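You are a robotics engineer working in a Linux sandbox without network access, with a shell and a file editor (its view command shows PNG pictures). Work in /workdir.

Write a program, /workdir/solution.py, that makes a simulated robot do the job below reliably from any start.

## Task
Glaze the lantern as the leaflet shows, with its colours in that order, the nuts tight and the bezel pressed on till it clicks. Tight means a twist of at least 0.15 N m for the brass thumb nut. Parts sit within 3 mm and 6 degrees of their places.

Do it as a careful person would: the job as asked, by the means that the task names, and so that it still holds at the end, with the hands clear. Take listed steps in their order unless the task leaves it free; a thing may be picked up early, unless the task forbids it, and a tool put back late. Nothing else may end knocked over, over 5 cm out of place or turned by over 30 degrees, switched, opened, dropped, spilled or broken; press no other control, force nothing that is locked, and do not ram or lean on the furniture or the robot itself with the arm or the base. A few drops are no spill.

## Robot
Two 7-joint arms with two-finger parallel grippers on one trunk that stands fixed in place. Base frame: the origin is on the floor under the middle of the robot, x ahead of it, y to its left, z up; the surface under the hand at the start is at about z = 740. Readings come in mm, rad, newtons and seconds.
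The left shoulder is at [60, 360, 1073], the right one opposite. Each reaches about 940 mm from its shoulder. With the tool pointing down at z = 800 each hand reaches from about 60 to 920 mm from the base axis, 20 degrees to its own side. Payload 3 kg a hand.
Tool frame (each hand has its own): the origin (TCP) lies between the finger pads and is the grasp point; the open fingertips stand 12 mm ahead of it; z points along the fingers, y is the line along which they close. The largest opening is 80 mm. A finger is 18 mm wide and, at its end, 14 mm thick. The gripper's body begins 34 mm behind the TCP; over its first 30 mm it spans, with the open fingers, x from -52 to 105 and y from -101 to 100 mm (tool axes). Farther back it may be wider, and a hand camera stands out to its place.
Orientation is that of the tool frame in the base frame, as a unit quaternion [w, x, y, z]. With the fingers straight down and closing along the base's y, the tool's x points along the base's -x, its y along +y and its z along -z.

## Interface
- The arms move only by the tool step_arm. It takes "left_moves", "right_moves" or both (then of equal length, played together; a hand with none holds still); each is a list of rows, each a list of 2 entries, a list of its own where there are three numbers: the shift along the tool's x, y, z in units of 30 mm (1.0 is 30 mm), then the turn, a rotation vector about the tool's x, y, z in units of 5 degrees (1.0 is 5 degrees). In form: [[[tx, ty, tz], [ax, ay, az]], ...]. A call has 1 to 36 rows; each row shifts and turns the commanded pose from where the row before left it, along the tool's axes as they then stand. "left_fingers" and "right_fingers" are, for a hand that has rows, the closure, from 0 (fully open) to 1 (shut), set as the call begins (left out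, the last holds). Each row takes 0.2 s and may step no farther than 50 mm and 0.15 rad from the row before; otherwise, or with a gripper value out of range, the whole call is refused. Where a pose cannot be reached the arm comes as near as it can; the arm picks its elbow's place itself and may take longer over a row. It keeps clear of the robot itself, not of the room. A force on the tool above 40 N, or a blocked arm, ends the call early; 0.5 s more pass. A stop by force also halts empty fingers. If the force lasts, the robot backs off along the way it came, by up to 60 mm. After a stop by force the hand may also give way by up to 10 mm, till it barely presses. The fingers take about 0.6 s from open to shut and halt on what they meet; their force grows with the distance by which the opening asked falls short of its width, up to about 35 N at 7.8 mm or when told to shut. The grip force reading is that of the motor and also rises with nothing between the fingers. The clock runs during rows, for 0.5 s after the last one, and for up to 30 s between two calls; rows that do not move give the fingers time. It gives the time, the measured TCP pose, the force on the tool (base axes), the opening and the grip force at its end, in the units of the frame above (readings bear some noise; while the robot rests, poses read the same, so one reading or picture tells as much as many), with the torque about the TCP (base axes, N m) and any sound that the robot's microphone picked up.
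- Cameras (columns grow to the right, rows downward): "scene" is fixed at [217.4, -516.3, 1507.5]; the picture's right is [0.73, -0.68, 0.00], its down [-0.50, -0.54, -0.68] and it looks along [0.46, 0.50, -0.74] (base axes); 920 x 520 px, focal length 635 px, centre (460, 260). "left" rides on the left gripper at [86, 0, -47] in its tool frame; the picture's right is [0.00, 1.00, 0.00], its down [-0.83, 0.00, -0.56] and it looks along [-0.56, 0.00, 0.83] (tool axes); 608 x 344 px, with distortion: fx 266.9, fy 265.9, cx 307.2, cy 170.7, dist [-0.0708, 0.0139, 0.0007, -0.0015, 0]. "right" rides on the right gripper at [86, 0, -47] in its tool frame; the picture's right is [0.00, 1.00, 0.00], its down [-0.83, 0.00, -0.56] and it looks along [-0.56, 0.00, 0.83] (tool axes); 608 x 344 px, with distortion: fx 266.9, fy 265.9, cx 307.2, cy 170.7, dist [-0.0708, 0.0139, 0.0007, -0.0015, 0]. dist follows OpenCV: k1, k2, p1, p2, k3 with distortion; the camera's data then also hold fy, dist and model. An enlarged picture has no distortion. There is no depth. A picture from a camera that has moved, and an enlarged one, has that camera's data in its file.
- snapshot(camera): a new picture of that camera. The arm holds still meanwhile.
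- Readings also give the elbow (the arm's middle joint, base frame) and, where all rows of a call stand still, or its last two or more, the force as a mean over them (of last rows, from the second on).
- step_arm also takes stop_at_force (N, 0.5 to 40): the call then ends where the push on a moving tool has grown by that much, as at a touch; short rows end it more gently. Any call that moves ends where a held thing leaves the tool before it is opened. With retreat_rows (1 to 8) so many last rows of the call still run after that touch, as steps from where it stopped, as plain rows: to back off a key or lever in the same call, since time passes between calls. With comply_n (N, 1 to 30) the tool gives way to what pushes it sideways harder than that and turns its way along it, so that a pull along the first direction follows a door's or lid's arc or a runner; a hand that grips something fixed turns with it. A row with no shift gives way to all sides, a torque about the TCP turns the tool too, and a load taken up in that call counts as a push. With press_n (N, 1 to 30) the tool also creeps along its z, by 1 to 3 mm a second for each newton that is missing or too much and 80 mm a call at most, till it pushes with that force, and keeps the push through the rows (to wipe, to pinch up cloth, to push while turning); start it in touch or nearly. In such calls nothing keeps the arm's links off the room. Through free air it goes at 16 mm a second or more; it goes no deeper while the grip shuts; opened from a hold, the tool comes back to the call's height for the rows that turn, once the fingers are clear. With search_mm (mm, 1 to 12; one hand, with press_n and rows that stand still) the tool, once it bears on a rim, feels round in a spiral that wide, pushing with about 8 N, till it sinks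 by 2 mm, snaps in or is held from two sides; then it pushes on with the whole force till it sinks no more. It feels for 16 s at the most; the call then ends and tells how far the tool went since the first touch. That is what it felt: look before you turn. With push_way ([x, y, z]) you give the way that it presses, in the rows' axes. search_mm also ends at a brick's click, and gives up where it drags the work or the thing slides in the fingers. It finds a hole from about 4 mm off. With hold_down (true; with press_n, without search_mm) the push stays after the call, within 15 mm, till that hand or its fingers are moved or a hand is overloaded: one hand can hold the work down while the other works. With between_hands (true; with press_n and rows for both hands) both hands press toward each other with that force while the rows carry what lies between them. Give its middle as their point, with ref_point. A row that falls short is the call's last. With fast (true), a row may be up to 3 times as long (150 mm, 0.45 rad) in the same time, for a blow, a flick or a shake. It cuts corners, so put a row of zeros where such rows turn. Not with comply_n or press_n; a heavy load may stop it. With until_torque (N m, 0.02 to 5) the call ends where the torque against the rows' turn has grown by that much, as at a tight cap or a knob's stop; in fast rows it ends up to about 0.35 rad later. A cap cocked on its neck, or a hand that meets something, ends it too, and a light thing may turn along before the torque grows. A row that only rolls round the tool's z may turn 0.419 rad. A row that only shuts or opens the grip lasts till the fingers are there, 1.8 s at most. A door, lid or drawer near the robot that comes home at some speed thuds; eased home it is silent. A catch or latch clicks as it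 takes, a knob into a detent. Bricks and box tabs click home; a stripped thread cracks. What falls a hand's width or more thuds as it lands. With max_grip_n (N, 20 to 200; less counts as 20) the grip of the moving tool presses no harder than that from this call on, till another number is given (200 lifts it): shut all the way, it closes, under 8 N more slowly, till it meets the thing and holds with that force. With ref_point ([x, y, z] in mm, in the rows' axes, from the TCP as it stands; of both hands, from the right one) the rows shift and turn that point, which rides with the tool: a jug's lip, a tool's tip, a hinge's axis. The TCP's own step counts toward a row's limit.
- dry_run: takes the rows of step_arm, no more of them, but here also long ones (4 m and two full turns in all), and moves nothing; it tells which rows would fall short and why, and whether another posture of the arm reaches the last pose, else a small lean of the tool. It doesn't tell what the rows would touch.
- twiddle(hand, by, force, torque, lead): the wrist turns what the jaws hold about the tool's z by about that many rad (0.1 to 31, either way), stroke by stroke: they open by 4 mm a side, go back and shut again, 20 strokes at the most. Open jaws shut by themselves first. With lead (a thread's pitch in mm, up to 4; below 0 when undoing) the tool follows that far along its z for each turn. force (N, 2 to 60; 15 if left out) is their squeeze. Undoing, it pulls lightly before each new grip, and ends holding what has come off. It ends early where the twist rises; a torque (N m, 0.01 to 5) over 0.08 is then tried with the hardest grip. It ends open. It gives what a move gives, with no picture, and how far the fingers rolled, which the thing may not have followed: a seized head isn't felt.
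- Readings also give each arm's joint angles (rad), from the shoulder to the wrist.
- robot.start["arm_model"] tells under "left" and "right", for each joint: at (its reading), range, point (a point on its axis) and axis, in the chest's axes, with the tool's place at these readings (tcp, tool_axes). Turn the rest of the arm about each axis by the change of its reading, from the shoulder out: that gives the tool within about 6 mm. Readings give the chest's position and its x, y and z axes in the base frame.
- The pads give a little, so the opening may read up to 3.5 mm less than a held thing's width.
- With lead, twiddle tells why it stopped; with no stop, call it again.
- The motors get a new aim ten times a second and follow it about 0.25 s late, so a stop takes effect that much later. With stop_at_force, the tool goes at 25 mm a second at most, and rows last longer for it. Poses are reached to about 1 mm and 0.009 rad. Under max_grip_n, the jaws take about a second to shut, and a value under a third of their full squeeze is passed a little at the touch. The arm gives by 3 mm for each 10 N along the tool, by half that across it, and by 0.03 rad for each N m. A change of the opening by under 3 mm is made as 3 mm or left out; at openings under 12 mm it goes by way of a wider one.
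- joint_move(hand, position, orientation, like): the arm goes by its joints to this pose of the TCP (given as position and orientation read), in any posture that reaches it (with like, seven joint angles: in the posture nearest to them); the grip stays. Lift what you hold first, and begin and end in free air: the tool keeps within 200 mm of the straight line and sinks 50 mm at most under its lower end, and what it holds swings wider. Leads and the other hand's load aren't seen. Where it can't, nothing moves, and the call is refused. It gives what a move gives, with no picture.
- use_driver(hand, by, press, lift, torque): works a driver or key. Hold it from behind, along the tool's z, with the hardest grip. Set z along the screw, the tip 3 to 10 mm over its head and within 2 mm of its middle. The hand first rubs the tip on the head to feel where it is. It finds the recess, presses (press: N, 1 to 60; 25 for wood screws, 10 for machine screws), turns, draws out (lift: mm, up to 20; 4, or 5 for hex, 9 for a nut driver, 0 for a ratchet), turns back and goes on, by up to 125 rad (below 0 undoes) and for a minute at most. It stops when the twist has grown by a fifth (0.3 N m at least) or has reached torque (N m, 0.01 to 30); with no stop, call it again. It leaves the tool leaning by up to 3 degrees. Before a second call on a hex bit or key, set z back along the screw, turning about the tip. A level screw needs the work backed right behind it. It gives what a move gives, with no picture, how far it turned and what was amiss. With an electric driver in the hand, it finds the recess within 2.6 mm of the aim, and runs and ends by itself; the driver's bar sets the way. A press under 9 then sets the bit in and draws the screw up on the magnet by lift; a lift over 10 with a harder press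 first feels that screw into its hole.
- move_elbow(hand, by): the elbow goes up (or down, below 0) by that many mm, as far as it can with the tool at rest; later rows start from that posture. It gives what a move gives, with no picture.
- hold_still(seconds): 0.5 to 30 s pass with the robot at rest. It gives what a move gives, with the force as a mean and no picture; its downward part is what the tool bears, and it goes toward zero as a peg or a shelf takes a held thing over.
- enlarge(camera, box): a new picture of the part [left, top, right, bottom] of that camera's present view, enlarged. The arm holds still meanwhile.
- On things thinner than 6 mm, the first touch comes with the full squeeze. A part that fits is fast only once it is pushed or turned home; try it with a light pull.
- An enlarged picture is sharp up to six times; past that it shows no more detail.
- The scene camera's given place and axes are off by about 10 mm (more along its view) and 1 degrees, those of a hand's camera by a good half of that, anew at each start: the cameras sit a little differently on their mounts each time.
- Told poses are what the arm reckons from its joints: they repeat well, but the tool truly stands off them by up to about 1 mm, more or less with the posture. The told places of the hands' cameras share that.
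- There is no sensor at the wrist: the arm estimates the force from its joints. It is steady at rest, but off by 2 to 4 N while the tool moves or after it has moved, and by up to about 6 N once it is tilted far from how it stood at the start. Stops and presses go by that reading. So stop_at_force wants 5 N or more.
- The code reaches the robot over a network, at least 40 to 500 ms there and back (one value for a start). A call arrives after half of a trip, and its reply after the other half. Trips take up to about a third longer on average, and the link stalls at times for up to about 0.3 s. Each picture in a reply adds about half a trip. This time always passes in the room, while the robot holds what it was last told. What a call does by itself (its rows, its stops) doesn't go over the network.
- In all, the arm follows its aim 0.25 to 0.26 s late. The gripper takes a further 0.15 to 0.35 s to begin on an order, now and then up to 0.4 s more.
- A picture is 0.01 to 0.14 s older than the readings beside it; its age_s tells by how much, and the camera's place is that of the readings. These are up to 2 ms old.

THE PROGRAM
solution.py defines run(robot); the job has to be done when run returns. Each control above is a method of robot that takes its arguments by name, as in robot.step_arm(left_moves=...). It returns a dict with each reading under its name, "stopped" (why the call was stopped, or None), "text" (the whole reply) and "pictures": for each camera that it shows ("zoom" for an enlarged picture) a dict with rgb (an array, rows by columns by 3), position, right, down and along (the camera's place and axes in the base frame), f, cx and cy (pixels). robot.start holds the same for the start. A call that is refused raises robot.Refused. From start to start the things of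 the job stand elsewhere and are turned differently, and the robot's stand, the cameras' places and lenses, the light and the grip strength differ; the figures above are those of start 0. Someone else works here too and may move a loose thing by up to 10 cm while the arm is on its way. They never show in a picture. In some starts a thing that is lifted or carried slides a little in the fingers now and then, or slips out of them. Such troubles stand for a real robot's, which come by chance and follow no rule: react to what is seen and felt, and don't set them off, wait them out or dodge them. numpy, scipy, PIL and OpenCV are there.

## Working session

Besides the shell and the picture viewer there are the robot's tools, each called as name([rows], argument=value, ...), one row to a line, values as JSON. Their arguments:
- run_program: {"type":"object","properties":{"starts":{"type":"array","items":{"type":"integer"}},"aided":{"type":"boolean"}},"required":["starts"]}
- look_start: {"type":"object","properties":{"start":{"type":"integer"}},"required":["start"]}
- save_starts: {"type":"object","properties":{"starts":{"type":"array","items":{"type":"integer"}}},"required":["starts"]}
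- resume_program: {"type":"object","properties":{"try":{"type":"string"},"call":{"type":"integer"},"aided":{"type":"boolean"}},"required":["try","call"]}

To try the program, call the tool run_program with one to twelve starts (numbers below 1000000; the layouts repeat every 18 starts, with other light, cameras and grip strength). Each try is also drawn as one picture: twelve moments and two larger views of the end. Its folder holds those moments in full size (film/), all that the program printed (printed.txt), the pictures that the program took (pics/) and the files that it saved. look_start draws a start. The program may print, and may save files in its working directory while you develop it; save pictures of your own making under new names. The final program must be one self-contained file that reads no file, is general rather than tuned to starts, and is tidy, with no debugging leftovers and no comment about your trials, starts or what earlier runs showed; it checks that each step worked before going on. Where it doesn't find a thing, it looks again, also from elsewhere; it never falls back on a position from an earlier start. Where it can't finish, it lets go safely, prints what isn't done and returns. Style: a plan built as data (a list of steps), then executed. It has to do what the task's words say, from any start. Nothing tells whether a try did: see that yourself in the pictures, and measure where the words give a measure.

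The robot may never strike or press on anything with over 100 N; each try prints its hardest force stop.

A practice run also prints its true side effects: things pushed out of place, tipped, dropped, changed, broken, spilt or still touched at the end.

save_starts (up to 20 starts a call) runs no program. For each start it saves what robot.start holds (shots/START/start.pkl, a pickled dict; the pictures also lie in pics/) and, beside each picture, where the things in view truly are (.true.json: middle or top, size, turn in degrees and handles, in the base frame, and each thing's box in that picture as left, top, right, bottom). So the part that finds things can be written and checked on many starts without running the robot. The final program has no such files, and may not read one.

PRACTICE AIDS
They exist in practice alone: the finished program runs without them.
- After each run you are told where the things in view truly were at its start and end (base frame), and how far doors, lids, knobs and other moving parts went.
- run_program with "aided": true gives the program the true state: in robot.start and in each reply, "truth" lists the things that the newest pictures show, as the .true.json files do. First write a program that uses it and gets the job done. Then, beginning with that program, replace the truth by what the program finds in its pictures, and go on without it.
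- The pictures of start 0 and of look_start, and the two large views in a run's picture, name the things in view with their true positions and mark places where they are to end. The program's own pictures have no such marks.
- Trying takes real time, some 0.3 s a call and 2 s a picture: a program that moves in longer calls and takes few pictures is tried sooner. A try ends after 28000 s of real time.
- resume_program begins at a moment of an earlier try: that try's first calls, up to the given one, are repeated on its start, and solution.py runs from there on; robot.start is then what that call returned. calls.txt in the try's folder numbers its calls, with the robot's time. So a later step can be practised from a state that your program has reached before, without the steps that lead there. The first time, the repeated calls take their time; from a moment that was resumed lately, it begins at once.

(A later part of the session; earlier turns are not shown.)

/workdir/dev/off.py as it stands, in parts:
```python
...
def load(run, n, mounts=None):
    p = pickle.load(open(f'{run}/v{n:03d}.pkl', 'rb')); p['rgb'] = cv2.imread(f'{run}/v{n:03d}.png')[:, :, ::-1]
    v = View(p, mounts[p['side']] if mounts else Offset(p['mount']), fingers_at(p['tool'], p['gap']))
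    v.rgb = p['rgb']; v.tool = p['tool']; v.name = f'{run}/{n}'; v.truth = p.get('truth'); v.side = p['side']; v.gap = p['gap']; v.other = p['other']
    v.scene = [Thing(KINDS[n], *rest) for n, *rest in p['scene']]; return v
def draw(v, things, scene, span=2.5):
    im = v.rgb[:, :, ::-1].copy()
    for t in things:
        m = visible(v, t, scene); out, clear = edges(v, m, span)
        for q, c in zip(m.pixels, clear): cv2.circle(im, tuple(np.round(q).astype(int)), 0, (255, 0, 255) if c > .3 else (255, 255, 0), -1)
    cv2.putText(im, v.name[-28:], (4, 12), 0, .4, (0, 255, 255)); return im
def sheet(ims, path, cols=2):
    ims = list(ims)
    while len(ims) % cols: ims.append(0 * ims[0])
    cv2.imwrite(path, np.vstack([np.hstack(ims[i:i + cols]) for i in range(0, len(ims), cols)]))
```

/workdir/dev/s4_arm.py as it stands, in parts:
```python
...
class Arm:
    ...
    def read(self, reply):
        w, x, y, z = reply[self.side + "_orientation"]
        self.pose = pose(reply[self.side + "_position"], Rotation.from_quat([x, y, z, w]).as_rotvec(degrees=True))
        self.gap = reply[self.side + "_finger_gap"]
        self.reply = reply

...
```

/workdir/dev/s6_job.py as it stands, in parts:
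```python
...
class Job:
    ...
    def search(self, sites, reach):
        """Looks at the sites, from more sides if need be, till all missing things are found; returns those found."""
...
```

```bash
cd /workdir && sed -n 270,325p runs/030_start318/log.txt | grep -v PEEK | cut -c1-160; echo; sed -n 325,365p runs/030_start191/log.txt | grep -v PEEK | cut -c1-160; ls runs/030_start318 | head -20; ls runs/030_start318/v*.png | wc -l
```

```text
 418    .T r 11 ok [830.0 -13.8 896.5] y-15 e [-0.2 -0.1 -0.5] 0.4 F [1 -3 2] Tz -0.01 Tt -0.00 gap 21.2 j [0.6 1.1 -0.2] 
 420    .g r 1 ok [830.2 -13.3 897.0] y-15 e [0.0 0.4 -0.0] 0.2 F [0 -1 1] Tz -0.21 Tt -0.19 gap 27.1 j [0.6 1.1 -0.2] 
 422    .m r 4 ok [831.0 -15.5 896.9] y70 e [0.1 -0.4 -0.1] 0.2 F [1 0 -1] Tz 0.07 Tt 0.07 gap 27.1 j [0.2 1.2 0.4] 
 423    .g r 1 ok [830.8 -15.4 896.8] y70 e [-0.1 -0.1 -0.2] 0.2 F [-0 -0 0] Tz 0.13 Tt 0.12 gap 20.5 j [0.2 1.2 0.4] 
 424    .T r 11 NO [830.8 -15.2 896.8] y70 e [0.5 -1.3 -0.2] 84.7 F [2 2 -0] Tz 0.16 Tt 0.17 gap 20.7 j [0.2 1.2 0.4] row 2 (right hand): the torque grew by the
 426    .g r 1 ok [830.8 -15.2 896.8] y70 e [0.0 0.0 0.0] 0.1 F [1 0 -0] Tz 0.03 Tt 0.07 gap 27.6 j [0.2 1.2 0.4] 
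 427    .m r 1 ok [830.8 -15.2 896.8] y70 e [-0.1 -0.1 -0.2] 0.2 F [1 0 -0] Tz 0.02 Tt 0.06 gap 27.6 j [0.2 1.2 0.4] 
 428    .g r 1 ok [830.8 -15.2 897.1] y70 e [-0.1 -0.0 0.1] 0.5 F [1 -1 0] Tz 0.26 Tt 0.19 gap 20.5 j [0.2 1.2 0.4] 
 432    .T r 11 ok [830.2 -13.8 897.4] y-15 e [-0.1 0.1 0.4] 0.2 F [1 0 0] Tz 0.28 Tt 0.35 gap 21.2 j [0.6 1.1 -0.2] 
 433    .g r 1 ok [830.3 -13.9 897.5] y-15 e [0.0 -0.0 0.5] 0.2 F [2 0 -0] Tz 0.01 Tt 0.12 gap 27.1 j [0.6 1.1 -0.2] 
 435    .m r 4 ok [830.8 -15.9 896.6] y70 e [-0.0 -0.8 -0.4] 0.4 F [1 1 1] Tz 0.11 Tt 0.12 gap 27.1 j [0.2 1.2 0.4] 
 436    .g r 1 ok [830.6 -16.0 897.1] y70 e [-0.2 -0.4 0.3] 0.0 F [1 0 1] Tz 0.15 Tt 0.24 gap 20.5 j [0.2 1.2 0.4] 
 440    .T r 11 ok [830.7 -14.0 897.8] y-15 e [0.5 -0.2 0.8] 0.3 F [-1 -2 0] Tz 0.02 Tt 0.11 gap 20.9 j [0.6 1.1 -0.2] 
 442    .g r 1 ok [830.6 -14.0 897.8] y-15 e [0.4 -0.2 0.8] 0.2 F [1 1 0] Tz -0.09 Tt 0.02 gap 28.1 j [0.6 1.1 -0.2] 
 445    .m r 4 ok [831.6 -13.9 897.3] y70 e [0.7 1.3 0.3] 0.5 F [1 0 0] Tz 0.10 Tt 0.16 gap 28.1 j [0.2 1.2 0.4] 
 446    .g r 1 ok [831.5 -13.7 897.5] y70 e [-0.1 0.2 0.2] 0.2 F [-1 -2 3] Tz 0.11 Tt 0.19 gap 20.5 j [0.2 1.2 0.4] 
 447    .T r 11 NO [831.3 -14.1 897.7] y69 e [1.1 -0.2 0.7] 84.3 F [-4 -2 3] Tz 0.15 Tt 0.24 gap 20.5 j [0.2 1.2 0.4] row 2 (right hand): the torque grew by the
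 449    .g r 1 ok [831.3 -15.2 898.6] y69 e [0.0 -1.1 0.9] 0.3 F [3 1 -0] Tz 0.07 Tt 0.07 gap 27.4 j [0.2 1.2 0.4] 
 450    .m r 1 ok [830.5 -16.2 896.6] y70 e [-0.4 -1.0 -0.4] 0.4 F [3 1 0] Tz 0.13 Tt 0.08 gap 27.4 j [0.2 1.2 0.4] 
 451    .g r 1 ok [830.5 -16.1 897.0] y70 e [-0.1 -0.1 0.3] 0.1 F [4 2 -0] Tz 0.08 Tt 0.04 gap 20.5 j [0.2 1.2 0.4] 
 452    .T r 11 NO [830.5 -16.0 897.1] y69 e [0.3 -2.1 0.1] 83.7 F [1 2 2] Tz 0.14 Tt 0.23 gap 20.5 j [0.2 1.1 0.4] row 2 (right hand): the torque grew by the a
 454    .g r 1 ok [830.5 -16.1 897.1] y69 e [0.0 -0.1 0.0] 0.0 F [1 1 2] Tz 0.09 Tt 0.12 gap 27.4 j [0.2 1.1 0.4] 
 454    .m r 1 ok [830.8 -16.1 897.3] y70 e [-0.1 -0.9 0.3] 0.3 F [1 0 0] Tz 0.16 Tt 0.17 gap 27.4 j [0.2 1.2 0.4] 
 456    .g r 1 ok [830.9 -15.0 896.6] y70 e [0.1 0.8 -0.6] 0.3 F [1 -0 1] Tz 0.03 Tt 0.11 gap 20.5 j [0.2 1.2 0.4] 
 457    .T r 11 NO [831.0 -14.7 896.7] y70 e [0.8 -0.8 -0.3] 84.8 F [2 2 0] Tz -0.07 Tt -0.07 gap 20.5 j [0.2 1.2 0.4] row 2 (right hand): the torque grew by th
 459    .g r 1 ok [831.0 -14.8 896.7] y70 e [0.0 -0.1 0.0] 0.2 F [-0 0 0] Tz 0.01 Tt 0.07 gap 27.6 j [0.2 1.2 0.4] 
 460    .m r 1 ok [830.7 -16.0 896.7] y70 e [-0.2 -0.8 -0.3] 0.4 F [-0 0 1] Tz 0.03 Tt 0.07 gap 27.6 j [0.2 1.2 0.4] 
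 461    .g r 1 ok [830.8 -15.7 896.9] y70 e [0.0 -0.0 0.1] 0.4 F [6 2 -0] Tz 0.02 Tt -0.01 gap 20.5 j [0.2 1.2 0.4] 
 462    .T r 11 NO [830.6 -16.1 897.0] y68 e [0.4 -2.2 -0.0] 83.4 F [-2 0 1] Tz -0.08 Tt 0.06 gap 20.5 j [0.2 1.2 0.3] row 2 (right hand): the torque grew by th
 464    .g r 1 ok [830.6 -16.1 896.9] y68 e [0.0 0.0 -0.1] 0.1 F [-0 1 0] Tz 0.01 Tt 0.10 gap 27.4 j [0.2 1.2 0.3] 
 465    .m r 5 ok [827.8 -16.8 969.5] y68 e [-0.1 0.5 -1.5] 0.1 F [2 0 1] Tz 0.01 Tt 0.00 gap 27.4 j [0.2 1.1 0.4] 
 465    sup nut [101, 100] 0.61
 465    sup nut [101, 100] 0.58
 465    sup nut [101, 100] 0.43
 465  check v101 sup 0.43 d [0.4 0.2 1.6 -0.0 0.0 0.0] base d [0.5 -0.0 0.2 -0.3] at [770.5 -49.0 759.1 -0.3] 
 470    .m l 13 ok [598.4 560.8 1029.2] y0 e [-1.6 0.8 -0.1] 0.3 F [1 -1 -1] Tz 0.01 Tt 0.01 gap 0.0 j [-0.1 0.1 -0.3] 
 474    .m r 17 ok [600.0 -559.4 1028.7] y0 e [0.0 0.6 -0.6] 0.4 F [0 1 1] Tz -0.09 Tt -0.09 gap 27.4 j [-0.3 0.1 -0.0] 
 474 END wall 1571

 450    .g r 1 ok [829.5 -14.5 896.8] y-5 e [-0.5 0.2 -0.9] 0.5 F [-1 -2 -0] Tz 0.08 Tt 0.06 gap 28.1 j [0.5 1.2 -0.1] 
 452    .m r 3 ok [830.5 -16.1 896.8] y55 e [0.0 -0.8 -0.9] 0.5 F [0 -0 -0] Tz 0.31 Tt 0.28 gap 28.1 j [0.3 1.2 0.2] 
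 453    .g r 1 ok [830.5 -15.6 897.2] y55 e [0.0 0.3 0.2] 0.1 F [-0 1 -0] Tz 0.27 Tt 0.24 gap 21.2 j [0.3 1.2 0.2] 
 455    .T r 8 ok [830.0 -14.6 897.2] y-5 e [-0.1 -0.0 -0.5] 0.1 F [-2 0 -1] Tz 0.19 Tt 0.20 gap 21.2 j [0.5 1.1 -0.1] 
 457    .g r 1 ok [830.2 -14.5 897.7] y-5 e [0.1 0.1 0.0] 0.2 F [-0 -1 -2] Tz 0.15 Tt 0.15 gap 27.4 j [0.5 1.2 -0.1] 
 459    .m r 3 ok [831.6 -14.6 898.2] y55 e [0.9 0.7 0.5] 0.3 F [0 -0 -2] Tz 0.33 Tt 0.30 gap 27.4 j [0.3 1.2 0.2] 
 461    .g r 1 ok [831.2 -14.2 897.7] y55 e [-0.3 0.5 -0.4] 0.5 F [-0 3 -1] Tz 0.10 Tt 0.10 gap 20.5 j [0.3 1.2 0.2] 
 463    .T r 8 NO [831.1 -14.5 897.7] y45 e [0.7 0.1 0.0] 49.9 F [-2 1 -0] Tz 0.13 Tt 0.11 gap 20.5 j [0.3 1.1 0.2] row 3 (right hand): the torque grew by the a
 464    .g r 1 ok [831.2 -14.6 897.7] y45 e [0.1 -0.1 0.0] 0.0 F [0 -0 -1] Tz 0.18 Tt 0.17 gap 27.4 j [0.3 1.1 0.2] 
 465    .m r 1 ok [830.8 -15.6 897.8] y55 e [0.1 -0.3 0.1] 0.3 F [1 -1 0] Tz 0.23 Tt 0.20 gap 27.4 j [0.3 1.2 0.2] 
 466    .g r 1 ok [830.7 -15.5 897.7] y55 e [-0.0 -0.1 -0.0] 0.2 F [0 -0 0] Tz 0.24 Tt 0.19 gap 21.2 j [0.3 1.2 0.2] 
 468    .T r 8 NO [830.7 -15.2 897.7] y38 e [0.3 -0.6 0.0] 42.4 F [-2 -3 2] Tz 0.18 Tt 0.17 gap 20.5 j [0.3 1.1 0.1] row 4 (right hand): the torque grew by the 
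 470    .g r 1 ok [830.7 -15.1 897.6] y38 e [0.0 0.1 -0.1] 0.2 F [1 -2 1] Tz 0.19 Tt 0.15 gap 27.4 j [0.3 1.1 0.1] 
 470    .m r 1 ok [830.3 -15.2 897.4] y55 e [-0.4 0.1 -0.3] 0.3 F [1 -0 -1] Tz 0.20 Tt 0.18 gap 27.4 j [0.3 1.2 0.2] 
 472    .g r 1 ok [830.3 -15.6 897.0] y55 e [-0.3 -0.3 -0.6] 0.2 F [4 0 -0] Tz 0.28 Tt 0.21 gap 21.2 j [0.3 1.2 0.2] 
 473    .T r 8 NO [830.6 -14.8 897.6] y31 e [0.2 -0.2 -0.1] 35.6 F [1 -0 -0] Tz 0.06 Tt -0.01 gap 20.5 j [0.4 1.1 0.1] row 5 (right hand): the torque grew by th
 475    .g r 1 ok [830.7 -14.9 897.6] y31 e [0.1 -0.1 0.0] 0.5 F [1 -1 -0] Tz 0.17 Tt 0.17 gap 27.4 j [0.4 1.1 0.1] 
 477    .m r 2 ok [830.2 -14.4 897.5] y56 e [-0.5 0.9 -0.2] 0.3 F [1 -2 0] Tz 0.31 Tt 0.23 gap 27.4 j [0.3 1.2 0.2] 
 478    .g r 1 ok [830.7 -14.8 897.5] y56 e [0.4 -0.1 -0.1] 0.2 F [5 -1 0] Tz 0.16 Tt 0.10 gap 20.9 j [0.3 1.2 0.2] 
 481    .T r 8 NO [829.2 -15.7 897.1] y28 e [-1.2 -1.1 -0.6] 33.1 F [-1 -2 1] Tz 0.09 Tt 0.04 gap 20.5 j [0.4 1.1 0.1] row 6 (right hand): the torque grew by th
 482    .g r 1 ok [829.2 -15.8 897.1] y28 e [0.0 -0.1 0.0] 0.0 F [2 -0 -1] Tz 0.13 Tt 0.09 gap 27.4 j [0.4 1.1 0.1] 
 484    .m r 5 ok [829.4 -15.9 970.7] y28 e [0.2 -0.2 -0.4] 0.0 F [0 -2 -1] Tz 0.10 Tt 0.06 gap 27.4 j [0.4 1.0 0.1] 
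 484    sup nut [115, 114] 0.70
 484    sup nut [115, 114] 0.70
 484    sup nut [115, 114] 0.60
 484  check v115 sup 0.60 d [0.1 0.0 1.1 -0.0 0.0 0.0] base d [0.6 -0.6 -0.2 -0.0] at [770.7 -50.1 759.4 0.3] 
 488    .m l 13 ok [602.9 560.6 1029.6] y-0 e [2.9 0.6 -0.1] 0.3 F [0 1 -0] Tz -0.03 Tt -0.03 gap 0.0 j [-0.1 0.1 -0.3] 
 492    .m r 18 ok [601.3 -560.8 1029.2] y0 e [1.3 -0.8 -0.5] 0.5 F [1 -1 -0] Tz 0.11 Tt 0.11 gap 27.4 j [-0.2 0.1 -0.2] 
 492 END wall 1600
calls.txt
film
film.png
log.txt
pics
printed.txt
solution.py
state00.pkl
state01.pkl
state02.pkl
state03.pkl
state04.pkl
v001.pkl
v001.png
v002.pkl
v002.png
v003.pkl
v003.png
v004.pkl
v004.png
101
```

```bash
cd /workdir && cat dev/off.py | head -60; ls dev; cat dev/s3_see.py
```

```text
import sys, glob, pickle, time, os
exec(''.join(open(f).read() for f in sorted(glob.glob('/workdir/dev/s[0-9]_*.py'))))
OFFS = {0: (0, 1, 4, 6, 7, 9), -50: (2, 3, 15), -100: (5, 10), -150: (8, 16), 50: (11, 12, 14, 17, 13)}
def FS(s): return np.array([770. + 50 * (s % 18 == 13), -100 + [k for k in OFFS if s % 18 in OFFS[k]][0], 760])
def six(T): return np.r_[T[:3, 3], turn_of(T)]
def fmt(v, n=1): return '[' + ' '.join(f'{x:.{n}f}' for x in np.ravel(v)) + ']'
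def fingers_at(tool, gap): return [Thing(FINGER, tool @ spin(a) @ pose((0, gap / 2, 0))) for a in (0, 180)]
KINDS = {k.name: k for k in list(globals().values()) if isinstance(k, Kind)}
def load(run, n, mounts=None):
    p = pickle.load(open(f'{run}/v{n:03d}.pkl', 'rb')); p['rgb'] = cv2.imread(f'{run}/v{n:03d}.png')[:, :, ::-1]
    v = View(p, mounts[p['side']] if mounts else Offset(p['mount']), fingers_at(p['tool'], p['gap']))
    v.rgb = p['rgb']; v.tool = p['tool']; v.name = f'{run}/{n}'; v.truth = p.get('truth'); v.side = p['side']; v.gap = p['gap']; v.other = p['other']
    v.scene = [Thing(KINDS[n], *rest) for n, *rest in p['scene']]; return v
def draw(v, things, scene, span=2.5):
    im = v.rgb[:, :, ::-1].copy()
    for t in things:
        m = visible(v, t, scene); out, clear = edges(v, m, span)
        for q, c in zip(m.pixels, clear): cv2.circle(im, tuple(np.round(q).astype(int)), 0, (255, 0, 255) if c > .3 else (255, 255, 0), -1)
    cv2.putText(im, v.name[-28:], (4, 12), 0, .4, (0, 255, 255)); return im
def sheet(ims, path, cols=2):
    ims = list(ims)
    while len(ims) % cols: ims.append(0 * ims[0])
    cv2.imwrite(path, np.vstack([np.hstack(ims[i:i + cols]) for i in range(0, len(ims), cols)]))
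ba0.py
base.py
build.sh
cal009.pkl
core0.py
dbg.py
e1.py
e10.py
e11.py
e12.py
e13.py
e14.py
e15.py
e16.py
e17.py
e18.py
e19.py
e2.py
e3.py
e4.py
e5.py
e6.py
e7.py
e8.py
e9.py
f1.py
f2.py
f3.py
f4.py
f5.py
fell.py
hov.py
ids.py
kin.py
layout.py
lg.sh
m1.py
m2.py
m9.py
meas.py
mont.py
nuts.py
nuts2.py
off.py
old
ortho.py
p1.py
p2.py
p3.py
p4.py
p5.py
p6.py
s0_head.py
s1_geom.py
s2_kit.py
s3_see.py
s4_arm.py
s5_grasp.py
s6_job.py
st1.py
st2.py
st3.py
st4.py
st5.py
st6.py
st7.py
st8.py
sub.py
t1.py
t2.py
t3.py
t4.py
t5.py
t6.py
t7.py
t8.py
tq.py
trace.py
v1.py
v2.py
x1.py
x2.py
x3.py
x4.py
x5.py
x6.py

# ---------------------------------------------------------------- seeing
# A thing is measured by laying the outline of its model on the edges in one or more pictures.

MARK_SPACING, MARK_ERROR = 4, .4
FAINT, CLEAR = 3, 10
RECOGNISED, STANDS_OUT, SEEN = .62, .3, .22
TILE, SWEEP = 44, 120000
MOUNT_SPREAD, SLACK_SPREAD = np.array([5, 5, 5, .7, .7, .7]), np.array([.5, .5, .5, .1, .1, .1])


@dataclass(eq=False)
class Offset:
    """How far a camera truly is from where it is told to be, in its own axes."""
    pose: np.ndarray = field(default_factory=pose)


def camera_pose(picture):
    axes = np.column_stack([picture[key] for key in ("right", "down", "along", "position")])
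    return np.vstack([axes, (0, 0, 0, 1)])


class View:
    """An undistorted picture from a hand. The mount is shared by all its pictures, the slack is this one's own."""

    def __init__(self, picture, mount, fingers):
        self.image = cv2.GaussianBlur(picture["rgb"].astype(np.float32), (0, 0), .8)
        self.size = np.array(self.image.shape[1::-1])
        self.told, self.mount, self.slack = camera_pose(picture), mount, Offset()
        self.focal, self.centre = picture["f"], np.array([picture["cx"], picture["cy"]]) - .5
        self.fingers, self.tinted = fingers, {}

    def camera(self):
        return self.told @ self.mount.pose @ self.slack.pose

    def pixels(self, local):
        return self.centre + self.focal * local[..., :2] / local[..., 2:]

    def rays(self, pixels):
        return np.c_[(pixels - self.centre) / self.focal, np.ones(len(pixels))] @ self.camera()[:3, :3].T

    def shows(self, pixels, border=4):
        return np.all((pixels > border) & (pixels < self.size - 1 - border), axis=-1)

    def scale(self, point):
        """Pixels per mm at this point."""
        return self.focal / max(carry(inverse(self.camera()), point)[2], 30)

    def shade(self, tint, pixels):
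        if tint not in self.tinted:
            self.tinted[tint] = self.image @ np.float32(tint)
        x, y = np.rint(np.clip(pixels, 0, self.size - 1)).astype(int).T
        return self.tinted[tint][y, x].T


@dataclass
class Marks:
    """Points on the edges of a thing: in its axes, in the picture, and the outward direction there."""
    points: np.ndarray
    pixels: np.ndarray
    normals: np.ndarray
    tints: np.ndarray
    weights: np.ndarray
    solids: np.ndarray

    def only(self, chosen):
        return Marks(*(values[chosen] for values in vars(self).values()))

    def __len__(self):
        return len(self.points)


def outline(view, thing, most=None):
    """Marks all round the solids and rims of the thing, as far as they lie within the picture."""
    into_view = inverse(view.camera()) @ thing.pose
    loops = [(corners, thing.kind.tint, index) for index, corners in enumerate(thing.kind.bodies)]
    parts = [[np.empty((0, *width))] for width in ((3,), (2,), (2,), (3,), (), ())]
    for corners, tint, index in (loops + [(corners, tint, -1) for corners, tint in thing.kind.rims])[:most]:
        local = carry(into_view, corners)
        if local[:, 2].min() < 15:
            continue
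        pixels = view.pixels(local)
        first = cv2.convexHull(pixels.astype(np.float32), returnPoints=False)[:, 0]
        second = np.roll(first, -1)
        sides = pixels[second] - pixels[first]
        lengths = np.hypot(*sides.T)
        ends = np.cumsum(lengths)
        along = np.arange(MARK_SPACING / 2, ends[-1], MARK_SPACING)
        side = np.searchsorted(ends, along)
        share = ((ends[side] - along) / lengths[side])[:, None]
        points = share * corners[first[side]] + (1 - share) * corners[second[side]]
        values = (points, view.pixels(carry(into_view, points)), sides[side, ::-1] * (1, -1) / lengths[side, None],
                  np.tile(tint, (len(side), 1)), np.bincount(side)[side] ** -.5, np.full(len(side), index))
        for part, value in zip(parts, values):
            part.append(value)
    marks = Marks(*map(np.concatenate, parts))
    return marks.only(view.shows(marks.pixels))


def visible(view, thing, scene):
    """The marks that nothing hides and that have something else than the thing itself behind them."""
    marks = outline(view, thing)
    camera, on_rim = view.camera(), marks.solids < 0
    depths = carry(inverse(camera) @ thing.pose, marks.points)[:, 2]
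    rays = view.rays(marks.pixels + np.where(on_rim, 0, 2.5)[:, None] * marks.normals)
    nearest, own = np.full(len(marks), np.inf), np.zeros(len(marks), bool)
    for other in {thing, *view.fingers, *(each for each in scene if each.kind is not SURROUNDINGS)}:
        back = inverse(other.pose)
        origin, directions = carry(back, camera[:3, 3]), rays @ back[:3, :3].T
        for index, solid in enumerate(other.kind.solids):
            enter, leave = solid.crossing(origin, directions, 1.5 * (other.kind is FINGER))
            nearer = (enter < nearest) & (leave > 0) & ~((other is thing) & (marks.solids == index))
            nearest, own = np.where(nearer, enter, nearest), np.where(nearer, other is thing, own)
    return marks.only((nearest > depths - 1.5) & (on_rim | ~own))


def best_shift(view, marks, tint, reach):
    """The shift in the picture, up to reach pixels, that lays the marks best on edges; and how well, up to 1."""
    marks = marks.only(np.linspace(0, len(marks) - 1, min(len(marks), 60)).astype(int))
    step = max(1.5, reach / 12)
    offsets = np.arange(-reach, reach + step / 2, step)
    shifts = np.stack(np.meshgrid(offsets, offsets), -1).reshape(-1, 2)
    inner, outer = (view.shade(tint, marks.pixels + shifts[:, None] + way * step * marks.normals) for way in (-1, 1))
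    scores = np.tanh((inner - outer) / (2 * CLEAR)).mean(1)
    best = np.argmax(scores - .03 * np.hypot(*shifts.T) / reach)
    return shifts[best], scores[best]


def edges(view, marks, span, shift=np.zeros(2)):
    """How many pixels outside each mark its edge lies, and how clear that edge is, from 0 to 1."""
    steps = np.arange(-np.ceil(span) - 1, np.ceil(span) + 1.1, .5)
    x, y = np.moveaxis((marks.pixels + shift)[:, None] + steps[:, None] * marks.normals[:, None], -1, 0)
    profile = sum(map_coordinates(view.image[..., i], [y, x], order=1, mode="nearest") * marks.tints[:, i, None]
                  for i in range(3))
    fall = profile[:, :-2] - profile[:, 2:]
    best = (fall * np.exp(-.5 * (steps[1:-1] / span) ** 2))[:, 1:-1].argmax(1) + 1
    before, peak, after = (fall[np.arange(len(marks)), best + i] for i in (-1, 0, 1))
    found = (peak > FAINT) & (peak >= before) & (peak >= after)
    out = steps[best + 1] + .25 * (after - before) / np.maximum(2 * peak - before - after, 1e-6)
    return found * (out + marks.normals @ shift), found * np.minimum(peak / CLEAR, 1)


def agreement(views, thing, scene, within):
    """How many of the thing's visible marks lie within so many mm of an edge, and how many there are."""
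    matched, shown = 0, 0
    for view in views:
        marks, span = visible(view, thing, scene), max(1.5, within * view.scale(thing.pose[:3, 3]))
        out, clear = edges(view, marks, span)
        matched, shown = matched + clear[np.abs(out) <= span].sum(), shown + len(marks)
    return matched, shown


def support(views, thing, scene, within=.8):
    """The share of the thing's visible outline that lies on edges."""
    matched, shown = agreement(views, thing, scene, within)
    return matched / max(shown, 12)


def contrast(view, thing, scene):
    """How well the thing stands out from what lies round it, up to 1."""
    marks, step = visible(view, thing, scene), max(2, 3 * view.scale(thing.pose[:3, 3]))
    marks = marks.only(marks.solids >= 0)
    outer, *inner = (view.shade(thing.kind.tint, marks.pixels + out * step * marks.normals)
                     for out in (1, -.5, -1, -1.5))
    return np.tanh((np.max(inner, 0) - outer) / (2 * CLEAR)).sum() / max(len(marks), 12)


def as_is(item, spread, about=np.eye(4)):
    """The belief that the item is where it is now, give or take three lengths and three angles about a frame in it."""
    axes, swing = about[:3, :3].T, np.radians(np.cross(about[:3, 3], np.eye(3)))
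    strain = np.block([[axes, axes @ swing], [0 * axes, axes]]) / np.maximum(spread, 1e-3)[:, None]
    return {item: (item.pose, strain.T @ strain)}


def equations(view, thing, scene, items, reach, span):
    """For each mark: how it moves with the items, how far it has to move (mm), and its weight."""
    marks, scale = visible(view, thing, scene), view.scale(thing.pose[:3, 3])
    shift = best_shift(view, marks, thing.kind.tint, reach * scale)[0] if reach and len(marks) else np.zeros(2)
    out, clear = edges(view, marks, max(2.5, span * scale), shift)
    into_view = inverse(view.camera()) @ thing.pose
    local = carry(into_view, marks.points)
    across = np.c_[marks.normals, -(marks.normals * local[:, :2]).sum(1) / local[:, 2]]
    own = across @ into_view[:3, :3]
    slopes = np.zeros((len(marks), len(items), 6))
    for index, item in enumerate(items):
        if item is thing:
            slopes[:, index] = np.c_[own, np.radians(np.cross(marks.points, own))]
        elif item in (view.mount, view.slack):
            slopes[:, index] = -np.c_[across, np.radians(np.cross(local, across))]
    return slopes.reshape(len(marks), 6 * len(items)), out * local[:, 2] / view.focal, clear * marks.weights


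def fit(sightings, beliefs, scene, reach=0, spans=(4, 3, 2, 1.2, 1)):
    """Moves the items of the beliefs till each (view, thing) agrees. Outlines may at first be off by reach mm."""
    items = list(beliefs)
    firmness = block_diag(*(beliefs[item][1] for item in items))
    for span in spans:
        slopes, misses, weights = map(np.concatenate, zip(*(equations(view, thing, scene, items, reach, span)
                                                            for view, thing in sightings)))
        strays = [inverse(beliefs[item][0]) @ item.pose for item in items]
        stray = np.concatenate([np.r_[off[:3, 3], turn_of(off)] for off in strays])
        left, reach = np.zeros(len(misses)), 0
        for _ in range(10):
            trust = weights / MARK_ERROR ** 2 / (1 + (3 * left / span) ** 2) ** 2
            step = np.linalg.solve(slopes.T @ (slopes * trust[:, None]) + firmness,
                                   slopes.T @ (trust * misses) - firmness @ stray)
            left = misses - slopes @ step
        for item, move in zip(items, step.reshape(-1, 6)):
            item.pose = item.pose @ pose(move[:3], move[3:])


def at_rest(thing, shift=10, turn=10, rise=.5):
    """The belief that the thing rests on a level surface about where it is now."""
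    up = np.abs(thing.pose[2, :3]) > .7
    return as_is(thing, np.r_[np.where(up, rise, shift), up * turn * bool(thing.kind.symmetry or thing.tilt() == 90)])


def measure(views, thing, base, belief, starts, scene):
    """Fits the base, then the thing from the best of the starts, then both together."""
    beliefs = at_rest(base, 1.5, .5, .7) | as_is(views[-1].slack, 2 * SLACK_SPREAD)
    fit([(view, base) for view in views], beliefs, scene, 0, (4, 3, 2))
    tries = []
    for thing.pose, reach in itertools.product(starts, (0, 12)):
        fit([(view, thing) for view in views], belief, scene, reach, (4, 3, 2))
        tries.append((support(views, thing, scene, 1.2), thing.pose))
    thing.pose = max(tries, key=lambda entry: entry[0])[1]
    fit([(view, each) for view in views for each in (thing, base)], beliefs | belief, scene, 0, (2, 1.2, 1))


def guesses(view, kind, level, places, tilt=0):
    """Things of the kind that the view may show resting near the places, the likeliest first."""
    found, eye = [], view.camera()[:3, 3]
    patch = np.array(list(itertools.product(np.linspace(-1, 1, 25), repeat=2)))
    yaws = {0: [0], 120: range(0, 60, 6), 180: range(0, 180, 12)}[180 if tilt else kind.symmetry]
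    for x, y in places:
        middle = carry(kind.resting((x, y, level), 0, tilt), kind.middle())
        pixel, reach = view.pixels(carry(inverse(view.camera()), middle)), .6 * TILE * view.scale(middle)
        around = patch * (reach + np.ptp(kind.bodies[0][:, 0]) / 2 * view.scale(middle))
        if not view.shows(pixel, -20) or np.ptp(view.shade(kind.tint, pixel + around)) < 2 * CLEAR:
            continue
        tries = []
        for yaw in yaws:
            thing = Thing(kind, kind.resting((x, y, level), yaw, tilt))
            marks = outline(view, thing, 1)
            if len(marks) < 10:
                break
            shift, score = best_shift(view, marks, kind.tint, reach)
            ray = view.rays(pixel + shift[None])[0]
            thing.pose = shifted(thing.pose, eye + ray * (middle[2] - eye[2]) / ray[2] - middle)
            tries.append((score, thing))
        found += sorted(tries, key=lambda entry: -entry[0])[:1]
    return [thing for score, thing in sorted(found, key=lambda entry: -entry[0]) if score > .25]


def tiles(low, high):
    return list(itertools.product(*(np.arange(low[i], high[i], TILE) for i in (0, 1))))


def turn_to_match(views, thing, detail, scene):
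    """Of the two ways in which a hexagon with three studs or holes can stand, takes the one that the views show."""
    others = [other for other in scene if other is not thing]
    thing.pose = max((thing.pose @ spin(turn) for turn in (0, 60)),
                     key=lambda way: support(views, Thing(detail, way), others, 1))
    thing.pose = thing.pose @ spin(wrap(heading(thing.pose), 120) - heading(thing.pose))


def find_lean(views, thing, scene):
    """Tells whether a disc lies level or leans on something, and how."""
    fit([(view, thing) for view in views], as_is(thing, (10, 10, 10, 25, 25, 0)), scene, spans=(6, 6, 5, 4, 3, 2))
    x, y, _ = thing.pose[:3, 2]
    lean = spin(np.degrees(np.arctan2(y, x))) @ pose(turn=(0, slant(thing.pose), 0))
    thing.pose = shifted(lean if slant(lean) > 10 else pose(), thing.pose[:3, 3])


def apart(a, b):
    """Whether two things can both stand where they are."""
    ends = [np.sort(np.abs(np.vstack(thing.kind.bodies)).max(0)[:2]) for thing in (a, b)]
    return np.hypot(*(a.middle() - b.middle())[:2]) > .8 * sum(max(narrow, .6 * wide) for narrow, wide in ends)


def recognise(views, leads, count, scene):
    """Up to so many things that two views agree on and that the scene does not hold yet. Leads are lists of guesses."""
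    known = [thing for thing in scene if thing.kind in PARTS or thing.kind is FRAME]
    rated = []
    for lead in leads:
        fresh = []
        for thing in lead:
            if len(fresh) < count + 3 and all(apart(thing, other) for other in known + fresh):
                fresh.append(thing)
        for thing in fresh:
            fit([(view, thing) for view in views], at_rest(thing), scene, spans=(5, 4, 3, 2))
            if thing.kind is ROUNDEL:
                find_lean(views, thing, scene)
            shown, share = sorted(contrast(view, thing, scene) for view in views)[-2], support(views, thing, scene)
            if shown > RECOGNISED and share > SEEN and not any(other.contains(thing.middle()) for other in scene):
                rated.append((shown + share, thing))
    found = []
    for _, thing in sorted(rated, key=lambda entry: -entry[0]):
        if len(found) < count and all(apart(thing, other) for other in known + found):
            found.append(thing)
    return found


def best_fit(views, thing, starts, belief, scene, reach, spans):
    """Fits the thing and the slack of the views from each of the starts, and keeps what agrees best."""
    tries = []
    for thing.pose in starts:
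        beliefs = belief(thing)
        for view in views:
            view.slack.pose = pose()
            beliefs |= as_is(view.slack, SLACK_SPREAD)
        fit([(view, thing) for view in views], beliefs, scene, reach, spans)
        tries.append((support(views, thing, scene, .5), thing.pose, [view.slack.pose for view in views]))
    _, thing.pose, slacks = max(tries, key=lambda entry: entry[0])
    for view, slack in zip(views, slacks):
        view.slack.pose = slack


def find_posture(views, thing, scene):
    """Tells from close views whether a round thing stands or lies, which way it points, and which end is which."""
    kind, others = thing.kind, [other for other in scene if other is not thing]
    place = (*thing.middle()[:2], thing.corners()[:, 2].min())
    starts = [kind.resting(place)] + [kind.resting(place, yaw, 90) for yaw in range(0, 180, 20)]
    best_fit(views, thing, starts, lambda each: at_rest(each, 5, 15), others, 8, (3, 2, 1.2, 1))

    def likelihood(way):
        if kind.ends is None:
            return -np.linalg.norm(way[:3, 3] - thing.home)
        matched, shown = agreement(views, Thing(kind.ends, way), others + [Thing(kind, way)], 1)
        return matched - .4 * shown

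    thing.pose = max((thing.pose, thing.flipped()), key=likelihood)


def unexplained(view, tint, scene):
    """The picture in the tint, with no value at its border and where a known thing is."""
    shade = np.pad(view.image[1:-1, 1:-1] @ np.float32(tint), 1, constant_values=np.nan)
    for thing in view.fingers + [each for each in scene if each.kind in PARTS or each.kind is FRAME]:
        for corners in thing.kind.bodies:
            local = carry(inverse(view.camera()) @ thing.pose, corners)
            if local[:, 2].min() > 15:
                cv2.fillConvexPoly(shade, cv2.convexHull(view.pixels(local).astype(np.int32)), np.nan)
    return shade


def sweep(views, kind, site, reach, scene):
    """Guesses, the likeliest first, at a plate that lies in any way near the site. They are bred from random ones."""
    shades, random = [unexplained(view, kind.tint, scene) for view in views], np.random.default_rng(0)
    rim = np.vstack([block((0,), (-1, 1), (-.6, 0, .6)), block((0,), (-.6, 0, .6), (-1, 1))])
    edge, outward = rim * np.ptp(kind.bodies[0], axis=0) / 2, np.trunc(rim)

    def standing_out(tries, step):
        probes = np.vstack([edge + step * outward, edge - step * outward, .4 * edge])
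        points = probes @ Rotation.from_rotvec(tries[:, 3:], degrees=True).inv().as_matrix() + tries[:, None, :3]
        scores = []
        for view, shade in zip(views, shades):
            x, y = np.clip(view.pixels(carry(inverse(view.camera()), points)), 0, view.size - 1).astype(int).T
            outer, *inner = np.split(shade[y, x], 3)
            scores.append(np.nan_to_num(np.tanh((np.minimum(*inner) - outer) / (3 * CLEAR))).mean(0))
        return np.mean(scores, 0)

    tries = np.c_[site + random.uniform(-1, 1, (SWEEP, 3)) * reach, Rotation.random(SWEEP, random).as_rotvec(True)]
    tries = tries[np.argsort(-standing_out(tries, 7))[:150]]
    for spread in np.geomspace(9, 1, 12):
        broods = tries[:, None] + random.normal(size=(len(tries), 40, 6)) * spread * (1, 1, 1, 2.3, 2.3, 2.3)
        broods[:, 0] = tries
        scores = standing_out(broods.reshape(-1, 6), 2 + spread / 2).reshape(len(tries), -1)
        kept = np.argsort(-scores.max(1))[:int(.85 * len(tries))]
        tries, best = broods[kept, scores.argmax(1)[kept]], scores.max(1)[kept]
    return [Thing(kind, pose(each[:3], each[3:]) @ pose(-kind.middle())) for each in tries[best > STANDS_OUT]]


def find_lie(views, thing, scene):
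    """Measures from close views how a plate lies; tells whether it is there at all."""
    kind = thing.kind
    starts = [way for each in sweep(views, kind, thing.middle(), 15, scene)[::9] for way in (each.pose, each.flipped())]
    if not starts:
        return False
    best_fit(views, thing, starts, lambda each: as_is(each, (4, 4, 4, 8, 8, 8), pose(kind.middle())), scene, 0,
             (4, 3, 2, 1.2, 1))
    thing.pose = min(thing.ways_up(), key=slant)
    return support(views, thing, scene) > 2 * SEEN
```

```bash
cd /workdir && cat > dev/g1.py <<'E'
exec(open('/workdir/dev/off.py').read())
run = sys.argv[1]; ims = []
for n in map(int, sys.argv[2:]):
    v = load(run, n)
    ims.append(draw(v, [t for t in v.scene if t.kind.name in ('nut',)], v.scene))
sheet(ims, '/tmp/g1.png')
E
python3 dev/g1.py runs/030_start323 35 34 37 36 41 40
```

```text
(no output)
```

View /tmp/g1.png

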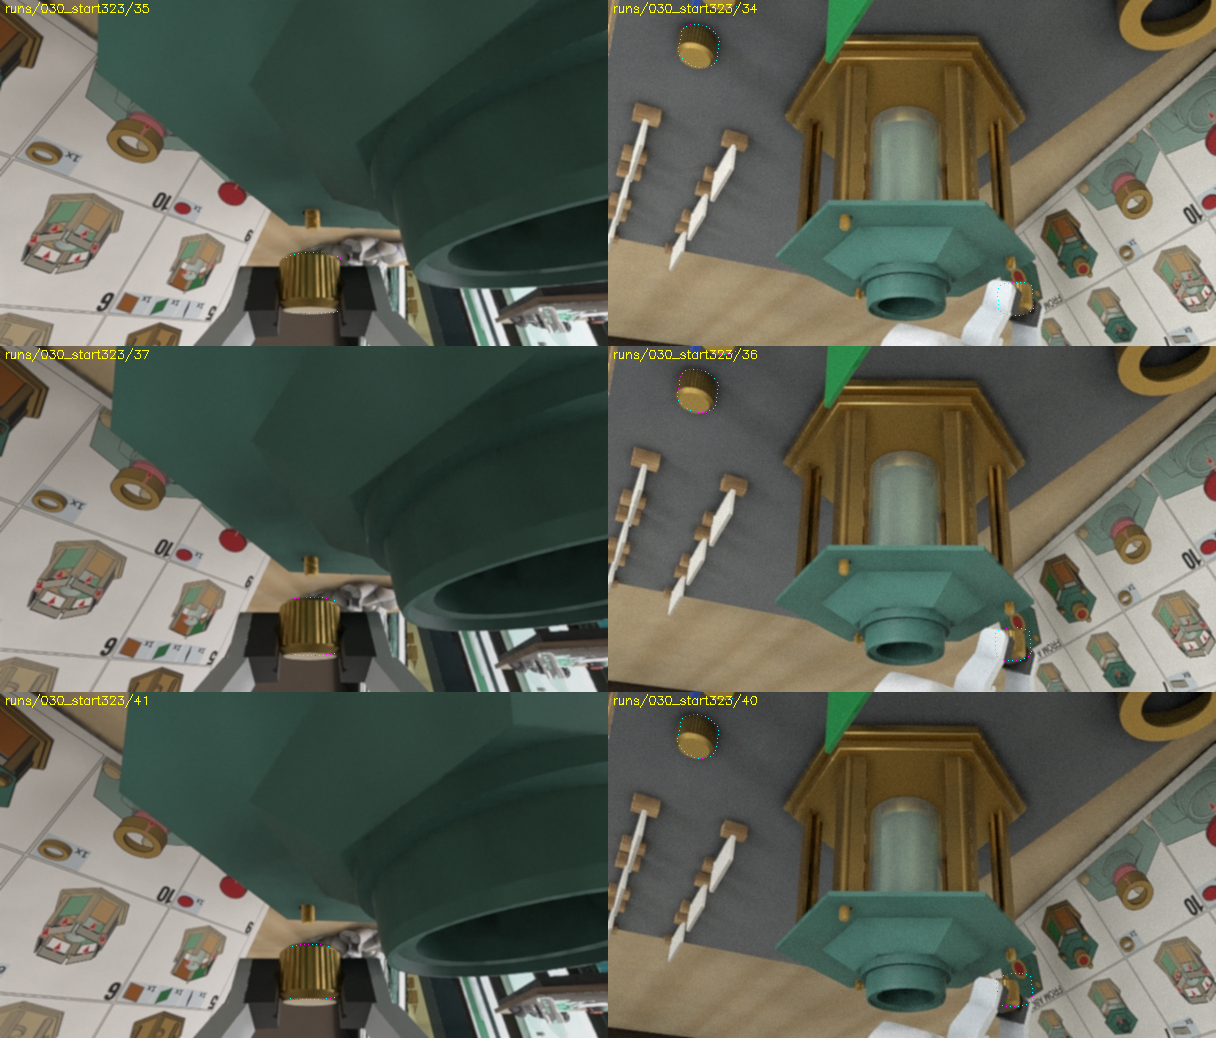

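```bash
cd /workdir && cat > dev/g2.py <<'E'
import sys, glob, re, numpy as np
for pre in sys.argv[1:]:
    for f in sorted(glob.glob(f'/workdir/runs/{pre}_start*/log.txt')):
        L = open(f).read().split('\n'); cur = None; out = []
        for l in L:
            m = re.search(r'== \d+ (.*)', l)
            if m:
                cur = None
                if m.group(1).startswith('nut'): cur = dict(h=m.group(1).split(' from')[0].replace('nut -0 ', '').replace('nut 0 ', '').replace(' w22', '').replace(' drop 0.0', ''), d=[], F=0); out.append(cur)
            if cur is None: continue
            m = re.search(r'hover v\d+ sup (\S+) d \[(\S+) (\S+) (\S+)', l)
            if m: cur['d'].append(f'{m.group(2)},{m.group(3)},{m.group(4)}({m.group(1)})')
            if '.F' in l and cur['d']: cur['d'].append('|')
        for c in out: print(f.split('/')[-2][:3], f.split('start')[1].split('/')[0], c['h'], ' '.join(c['d'][:9]))
E
python3 dev/g2.py 029 025 024
```

```text
029 306 right cost 32 tilt 20 stroke 85 0.6,0.7,-0.2(0.68) |
029 306 left cost 24 tilt 0 stroke 90 0.5,1.0,0.3(0.75) |
029 306 right cost 25 tilt 0 stroke 85 -0.3,0.5,0.5(0.69) |
029 308 right cost 30 tilt 15 stroke 90 0.2,1.2,0.3(0.58) |
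029 308 right cost 26 tilt 0 stroke 90 0.2,1.9,0.6(0.71) |
029 308 right cost 23 tilt 0 stroke 90 
029 308 right cost 23 tilt 0 stroke 90 0.7,2.1,-0.2(0.65) -0.5,-0.5,0.5(0.55) |
029 309 right cost 28 tilt 15 stroke 90 -0.1,-0.7,-0.4(0.47) |
029 309 left cost 25 tilt 15 stroke 100 -2.3,0.4,-0.1(0.60) |
029 309 right cost 24 tilt 0 stroke 90 0.2,-1.2,-0.1(0.63) |
029 311 right cost 26 tilt 10 stroke 90 1.5,0.9,-0.6(0.55) |
029 311 right cost 26 tilt 0 stroke 90 0.2,0.5,-0.5(0.76) |
029 311 right cost 24 tilt 0 stroke 90 1.7,0.3,0.2(0.58) |
029 314 right cost 25 tilt 5 stroke 90 0.7,0.8,0.4(0.52) |
029 314 right cost 26 tilt 0 stroke 90 -0.6,1.2,0.6(0.68) |
029 314 right cost 24 tilt 0 stroke 90 1.4,-0.2,-0.4(0.59) |
029 316 right cost 28 tilt 10 stroke 90 -1.4,0.7,0.0(0.50) |
029 316 right cost 27 tilt 0 stroke 85 -0.6,0.8,1.1(0.60) |
029 316 right cost 24 tilt 0 stroke 90 0.2,1.0,0.0(0.59) |
029 317 right cost 38 tilt 20 stroke 80 0.7,0.0,-1.3(0.51) |
029 317 left cost 24 tilt 0 stroke 90 -0.7,-0.4,0.0(0.65) |
029 317 right cost 23 tilt 0 stroke 90 -0.6,-0.9,0.8(0.61) |
029 318 right cost 40 tilt 20 stroke 85 1.5,1.0,-0.3(0.52) |
029 319 right cost 45 tilt 20 stroke 75 0.4,-0.7,0.2(0.54) |
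029 319 left cost 30 tilt 25 stroke 105 -2.2,-0.1,0.1(0.68) |
029 319 right cost 29 tilt 10 stroke 90 -0.1,-1.4,-0.1(0.47) |
029 320 right cost 38 tilt 20 stroke 85 2.4,0.5,-1.0(0.47) |
029 320 left cost 24 tilt 0 stroke 90 1.2,-0.1,-0.6(0.62) |
029 320 right cost 25 tilt 5 stroke 90 0.7,0.3,-0.7(0.51) |
029 322 right cost 26 tilt 5 stroke 85 1.0,0.7,-0.7(0.68) |
029 322 right cost 26 tilt 0 stroke 90 -0.6,1.4,0.7(0.61) |
029 322 right cost 24 tilt 0 stroke 90 0.3,0.1,1.1(0.55) |
029 323 right cost 38 tilt 20 stroke 90 4.5,-0.2,-2.3(0.38) 1.7,0.4,-1.0(0.27) | 0.6,0.3,-0.8(0.35) | 0.1,0.1,0.9(0.35) | -0.1,0.8,-0.4(0.38) |
029 323 right cost 38 tilt 20 stroke 90 2.1,0.4,-1.1(0.28) | -2.1,0.6,0.6(0.45) 0.6,0.3,-0.1(0.40) |
025 234 right cost 33 tilt 20 stroke 85 -0.6,1.0,0.5(0.57) |
025 234 left cost 24 tilt 0 stroke 90 0.7,2.3,1.1(0.81) |
025 234 right cost 24 tilt 0 stroke 90 -0.2,0.7,0.4(0.65) | |
025 234 right cost 24 tilt 0 stroke 90 0.0,0.6,-0.1(0.75) |
025 235 right cost 31 tilt 20 stroke 85 0.5,1.2,-0.4(0.54) |
025 235 left cost 24 tilt 0 stroke 90 -0.7,-2.1,0.6(0.70) -1.1,-0.7,-1.1(0.62) |
025 235 right cost 24 tilt 0 stroke 90 0.2,0.0,0.1(0.64) | |
025 235 right cost 24 tilt 0 stroke 90 0.2,-0.1,0.4(0.68) |
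025 237 right cost 29 tilt 15 stroke 90 0.5,0.1,0.0(0.47) |
025 237 right cost 26 tilt 0 stroke 90 -0.0,0.3,0.5(0.65) |
025 237 right cost 24 tilt 0 stroke 90 0.3,-0.4,0.3(0.66) | |
025 237 right cost 24 tilt 0 stroke 90 0.2,-0.3,0.3(0.59) |
025 239 right cost 28 tilt 10 stroke 90 0.9,-0.7,0.6(0.56) |
025 239 right cost 26 tilt 0 stroke 90 -0.5,0.3,0.9(0.68) |
025 239 right cost 24 tilt 0 stroke 90 0.2,0.1,0.6(0.58) | |
025 239 right cost 24 tilt 0 stroke 90 0.1,-0.1,-0.0(0.52) |
025 244 right cost 29 tilt 15 stroke 90 0.3,1.0,-0.7(0.56) |
025 244 right cost 26 tilt 0 stroke 90 -0.1,1.9,-0.3(0.76) |
025 244 right cost 24 tilt 0 stroke 90 0.1,1.7,0.4(0.50) |
025 245 right cost 37 tilt 20 stroke 85 1.7,0.4,-1.6(0.57) |
025 245 left cost 24 tilt 0 stroke 90 -0.7,-0.1,-0.4(0.50) |
025 245 right cost 24 tilt 0 stroke 90 0.9,0.6,-0.8(0.62) | |
025 245 right cost 24 tilt 0 stroke 90 0.4,0.3,0.7(0.52) |
025 250 right cost 25 tilt 5 stroke 90 -0.4,0.5,-0.3(0.88) |
025 250 right cost 26 tilt 0 stroke 90 0.3,0.5,0.5(0.81) | |
025 250 right cost 26 tilt 0 stroke 90 0.0,1.0,1.0(0.76) |
025 250 right cost 25 tilt 5 stroke 90 
025 250 right cost 25 tilt 5 stroke 90 0.3,0.7,-0.4(0.49) |
025 251 right cost 39 tilt 20 stroke 90 0.9,-0.6,-0.7(0.55) |
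025 251 left cost 24 tilt 0 stroke 90 1.4,1.7,-0.1(0.63) 0.2,-0.2,-0.1(0.68) |
025 251 right cost 24 tilt 0 stroke 90 
025 251 right cost 23 tilt 0 stroke 90 0.7,-1.1,-0.2(0.63) | |
025 251 right cost 23 tilt 0 stroke 90 0.5,-0.7,-0.7(0.66) |
024 180 right cost 31 tilt 20 stroke 85 0.2,1.0,-1.5(0.55) |
024 180 left cost 24 tilt 0 stroke 90 
024 180 left cost 24 tilt 0 stroke 90 -2.7,0.3,2.7(0.58) -0.3,-0.1,-0.7(0.55) | 0.3,0.1,-0.4(0.66) | 0.6,0.0,0.1(0.48) | 0.1,0.1,-0.0(0.59) |
024 182 right cost 30 tilt 15 stroke 90 -1.5,0.9,0.1(0.38) |
024 182 right cost 26 tilt 0 stroke 90 -1.3,0.5,0.4(0.74) |
024 182 right cost 25 tilt 0 stroke 85 -1.0,0.5,1.1(0.42) |
024 185 right cost 27 tilt 10 stroke 90 
024 185 right cost 27 tilt 10 stroke 90 -0.9,1.0,-0.4(0.42) |
024 185 right cost 32 tilt 25 stroke 110 -0.3,1.0,-0.8(0.75) |
024 185 right cost 24 tilt 0 stroke 90 -3.5,1.1,2.6(0.59) -0.4,0.3,-0.5(0.62) | 0.2,0.1,0.7(0.62) | -0.1,-0.3,-0.0(0.62) | 0.3,0.6,0.0(0.72) |
024 188 right cost 25 tilt 5 stroke 90 -0.7,1.1,-0.1(0.38) |
024 188 right cost 26 tilt 0 stroke 90 -4.1,0.6,1.5(0.49) 0.3,0.4,-0.1(0.52) | -0.1,-0.0,0.0(0.59) | 0.0,-0.0,-0.1(0.50) |
024 188 right cost 24 tilt 0 stroke 90 0.6,0.8,-0.7(0.42) |
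024 191 right cost 40 tilt 20 stroke 80 0.2,1.2,-0.4(0.68) |
024 191 left cost 24 tilt 0 stroke 90 -2.2,-2.4,0.5(0.54) -0.4,0.3,0.1(0.50) |
024 191 right cost 24 tilt 0 stroke 90 -3.0,0.4,1.9(0.72) -1.0,0.0,0.8(0.68) -0.2,0.2,0.0(0.61) | 1.0,-0.4,-0.5(0.59) |
024 196 right cost 26 tilt 5 stroke 90 -4.1,1.1,1.8(0.72) 0.2,-0.0,-0.5(0.54) | 0.3,0.1,0.3(0.64) | -0.1,-0.0,0.1(0.70) | -0.1,0.1,-0.7(0.61) |
024 196 right cost 26 tilt 0 stroke 90 -2.5,0.4,2.0(0.64) -0.1,0.4,-0.1(0.53) | 0.2,0.1,0.1(0.56) |
024 196 right cost 24 tilt 0 stroke 90 -0.8,0.9,0.0(0.43) |
024 199 right cost 32 tilt 20 stroke 85 0.0,1.5,-1.0(0.68) |
024 199 left cost 24 tilt 0 stroke 90 -1.0,1.2,3.1(0.73) -0.0,-0.5,-0.7(0.54) | 0.0,0.5,0.2(0.64) | 0.2,-0.2,0.7(0.67) |
024 199 right cost 24 tilt 0 stroke 90 -0.3,1.2,-0.4(0.44) |
024 201 right cost 27 tilt 15 stroke 90 0.4,1.4,-1.3(0.43) |
024 201 left cost 25 tilt 15 stroke 100 -1.9,-0.4,-3.1(0.67) 0.3,-0.3,-0.0(0.64) | -0.5,0.1,0.5(0.59) | 0.2,-0.1,0.0(0.67) | 0.3,0.5,-0.2(0.60) |
024 201 right cost 24 tilt 0 stroke 90 
024 201 right cost 24 tilt 0 stroke 90 
024 201 right cost 24 tilt 0 stroke 90 -0.3,1.0,-0.1(0.46) |
024 208 right cost 28 tilt 10 stroke 90 -2.6,1.6,1.4(0.67) 0.1,-0.3,0.6(0.69) |
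024 208 right cost 26 tilt 0 stroke 90 0.4,0.7,1.3(0.78) |
024 208 right cost 24 tilt 0 stroke 90 1.0,1.1,0.9(0.42) |
024 210 right cost 39 tilt 20 stroke 80 0.8,0.5,-1.8(0.50) |
024 210 left cost 25 tilt 0 stroke 85 -0.5,-1.4,-0.7(0.50) 0.4,-0.3,0.1(0.54) |
024 210 right cost 24 tilt 0 stroke 90 -2.2,-0.4,1.0(0.58) -0.2,-0.6,0.9(0.60) |
024 215 right cost 41 tilt 20 stroke 80 -0.0,-0.6,-1.7(0.51) |
024 215 left cost 24 tilt 0 stroke 90 
024 215 left cost 24 tilt 0 stroke 90 -2.6,2.1,1.7(0.75) -0.3,-0.2,0.1(0.64) | 0.3,-0.0,0.2(0.74) | 0.1,0.2,-0.1(0.66) | 0.1,0.2,0.1(0.73) |
024 215 right cost 26 tilt 0 stroke 80 -0.5,-0.6,-0.3(0.42) |
```

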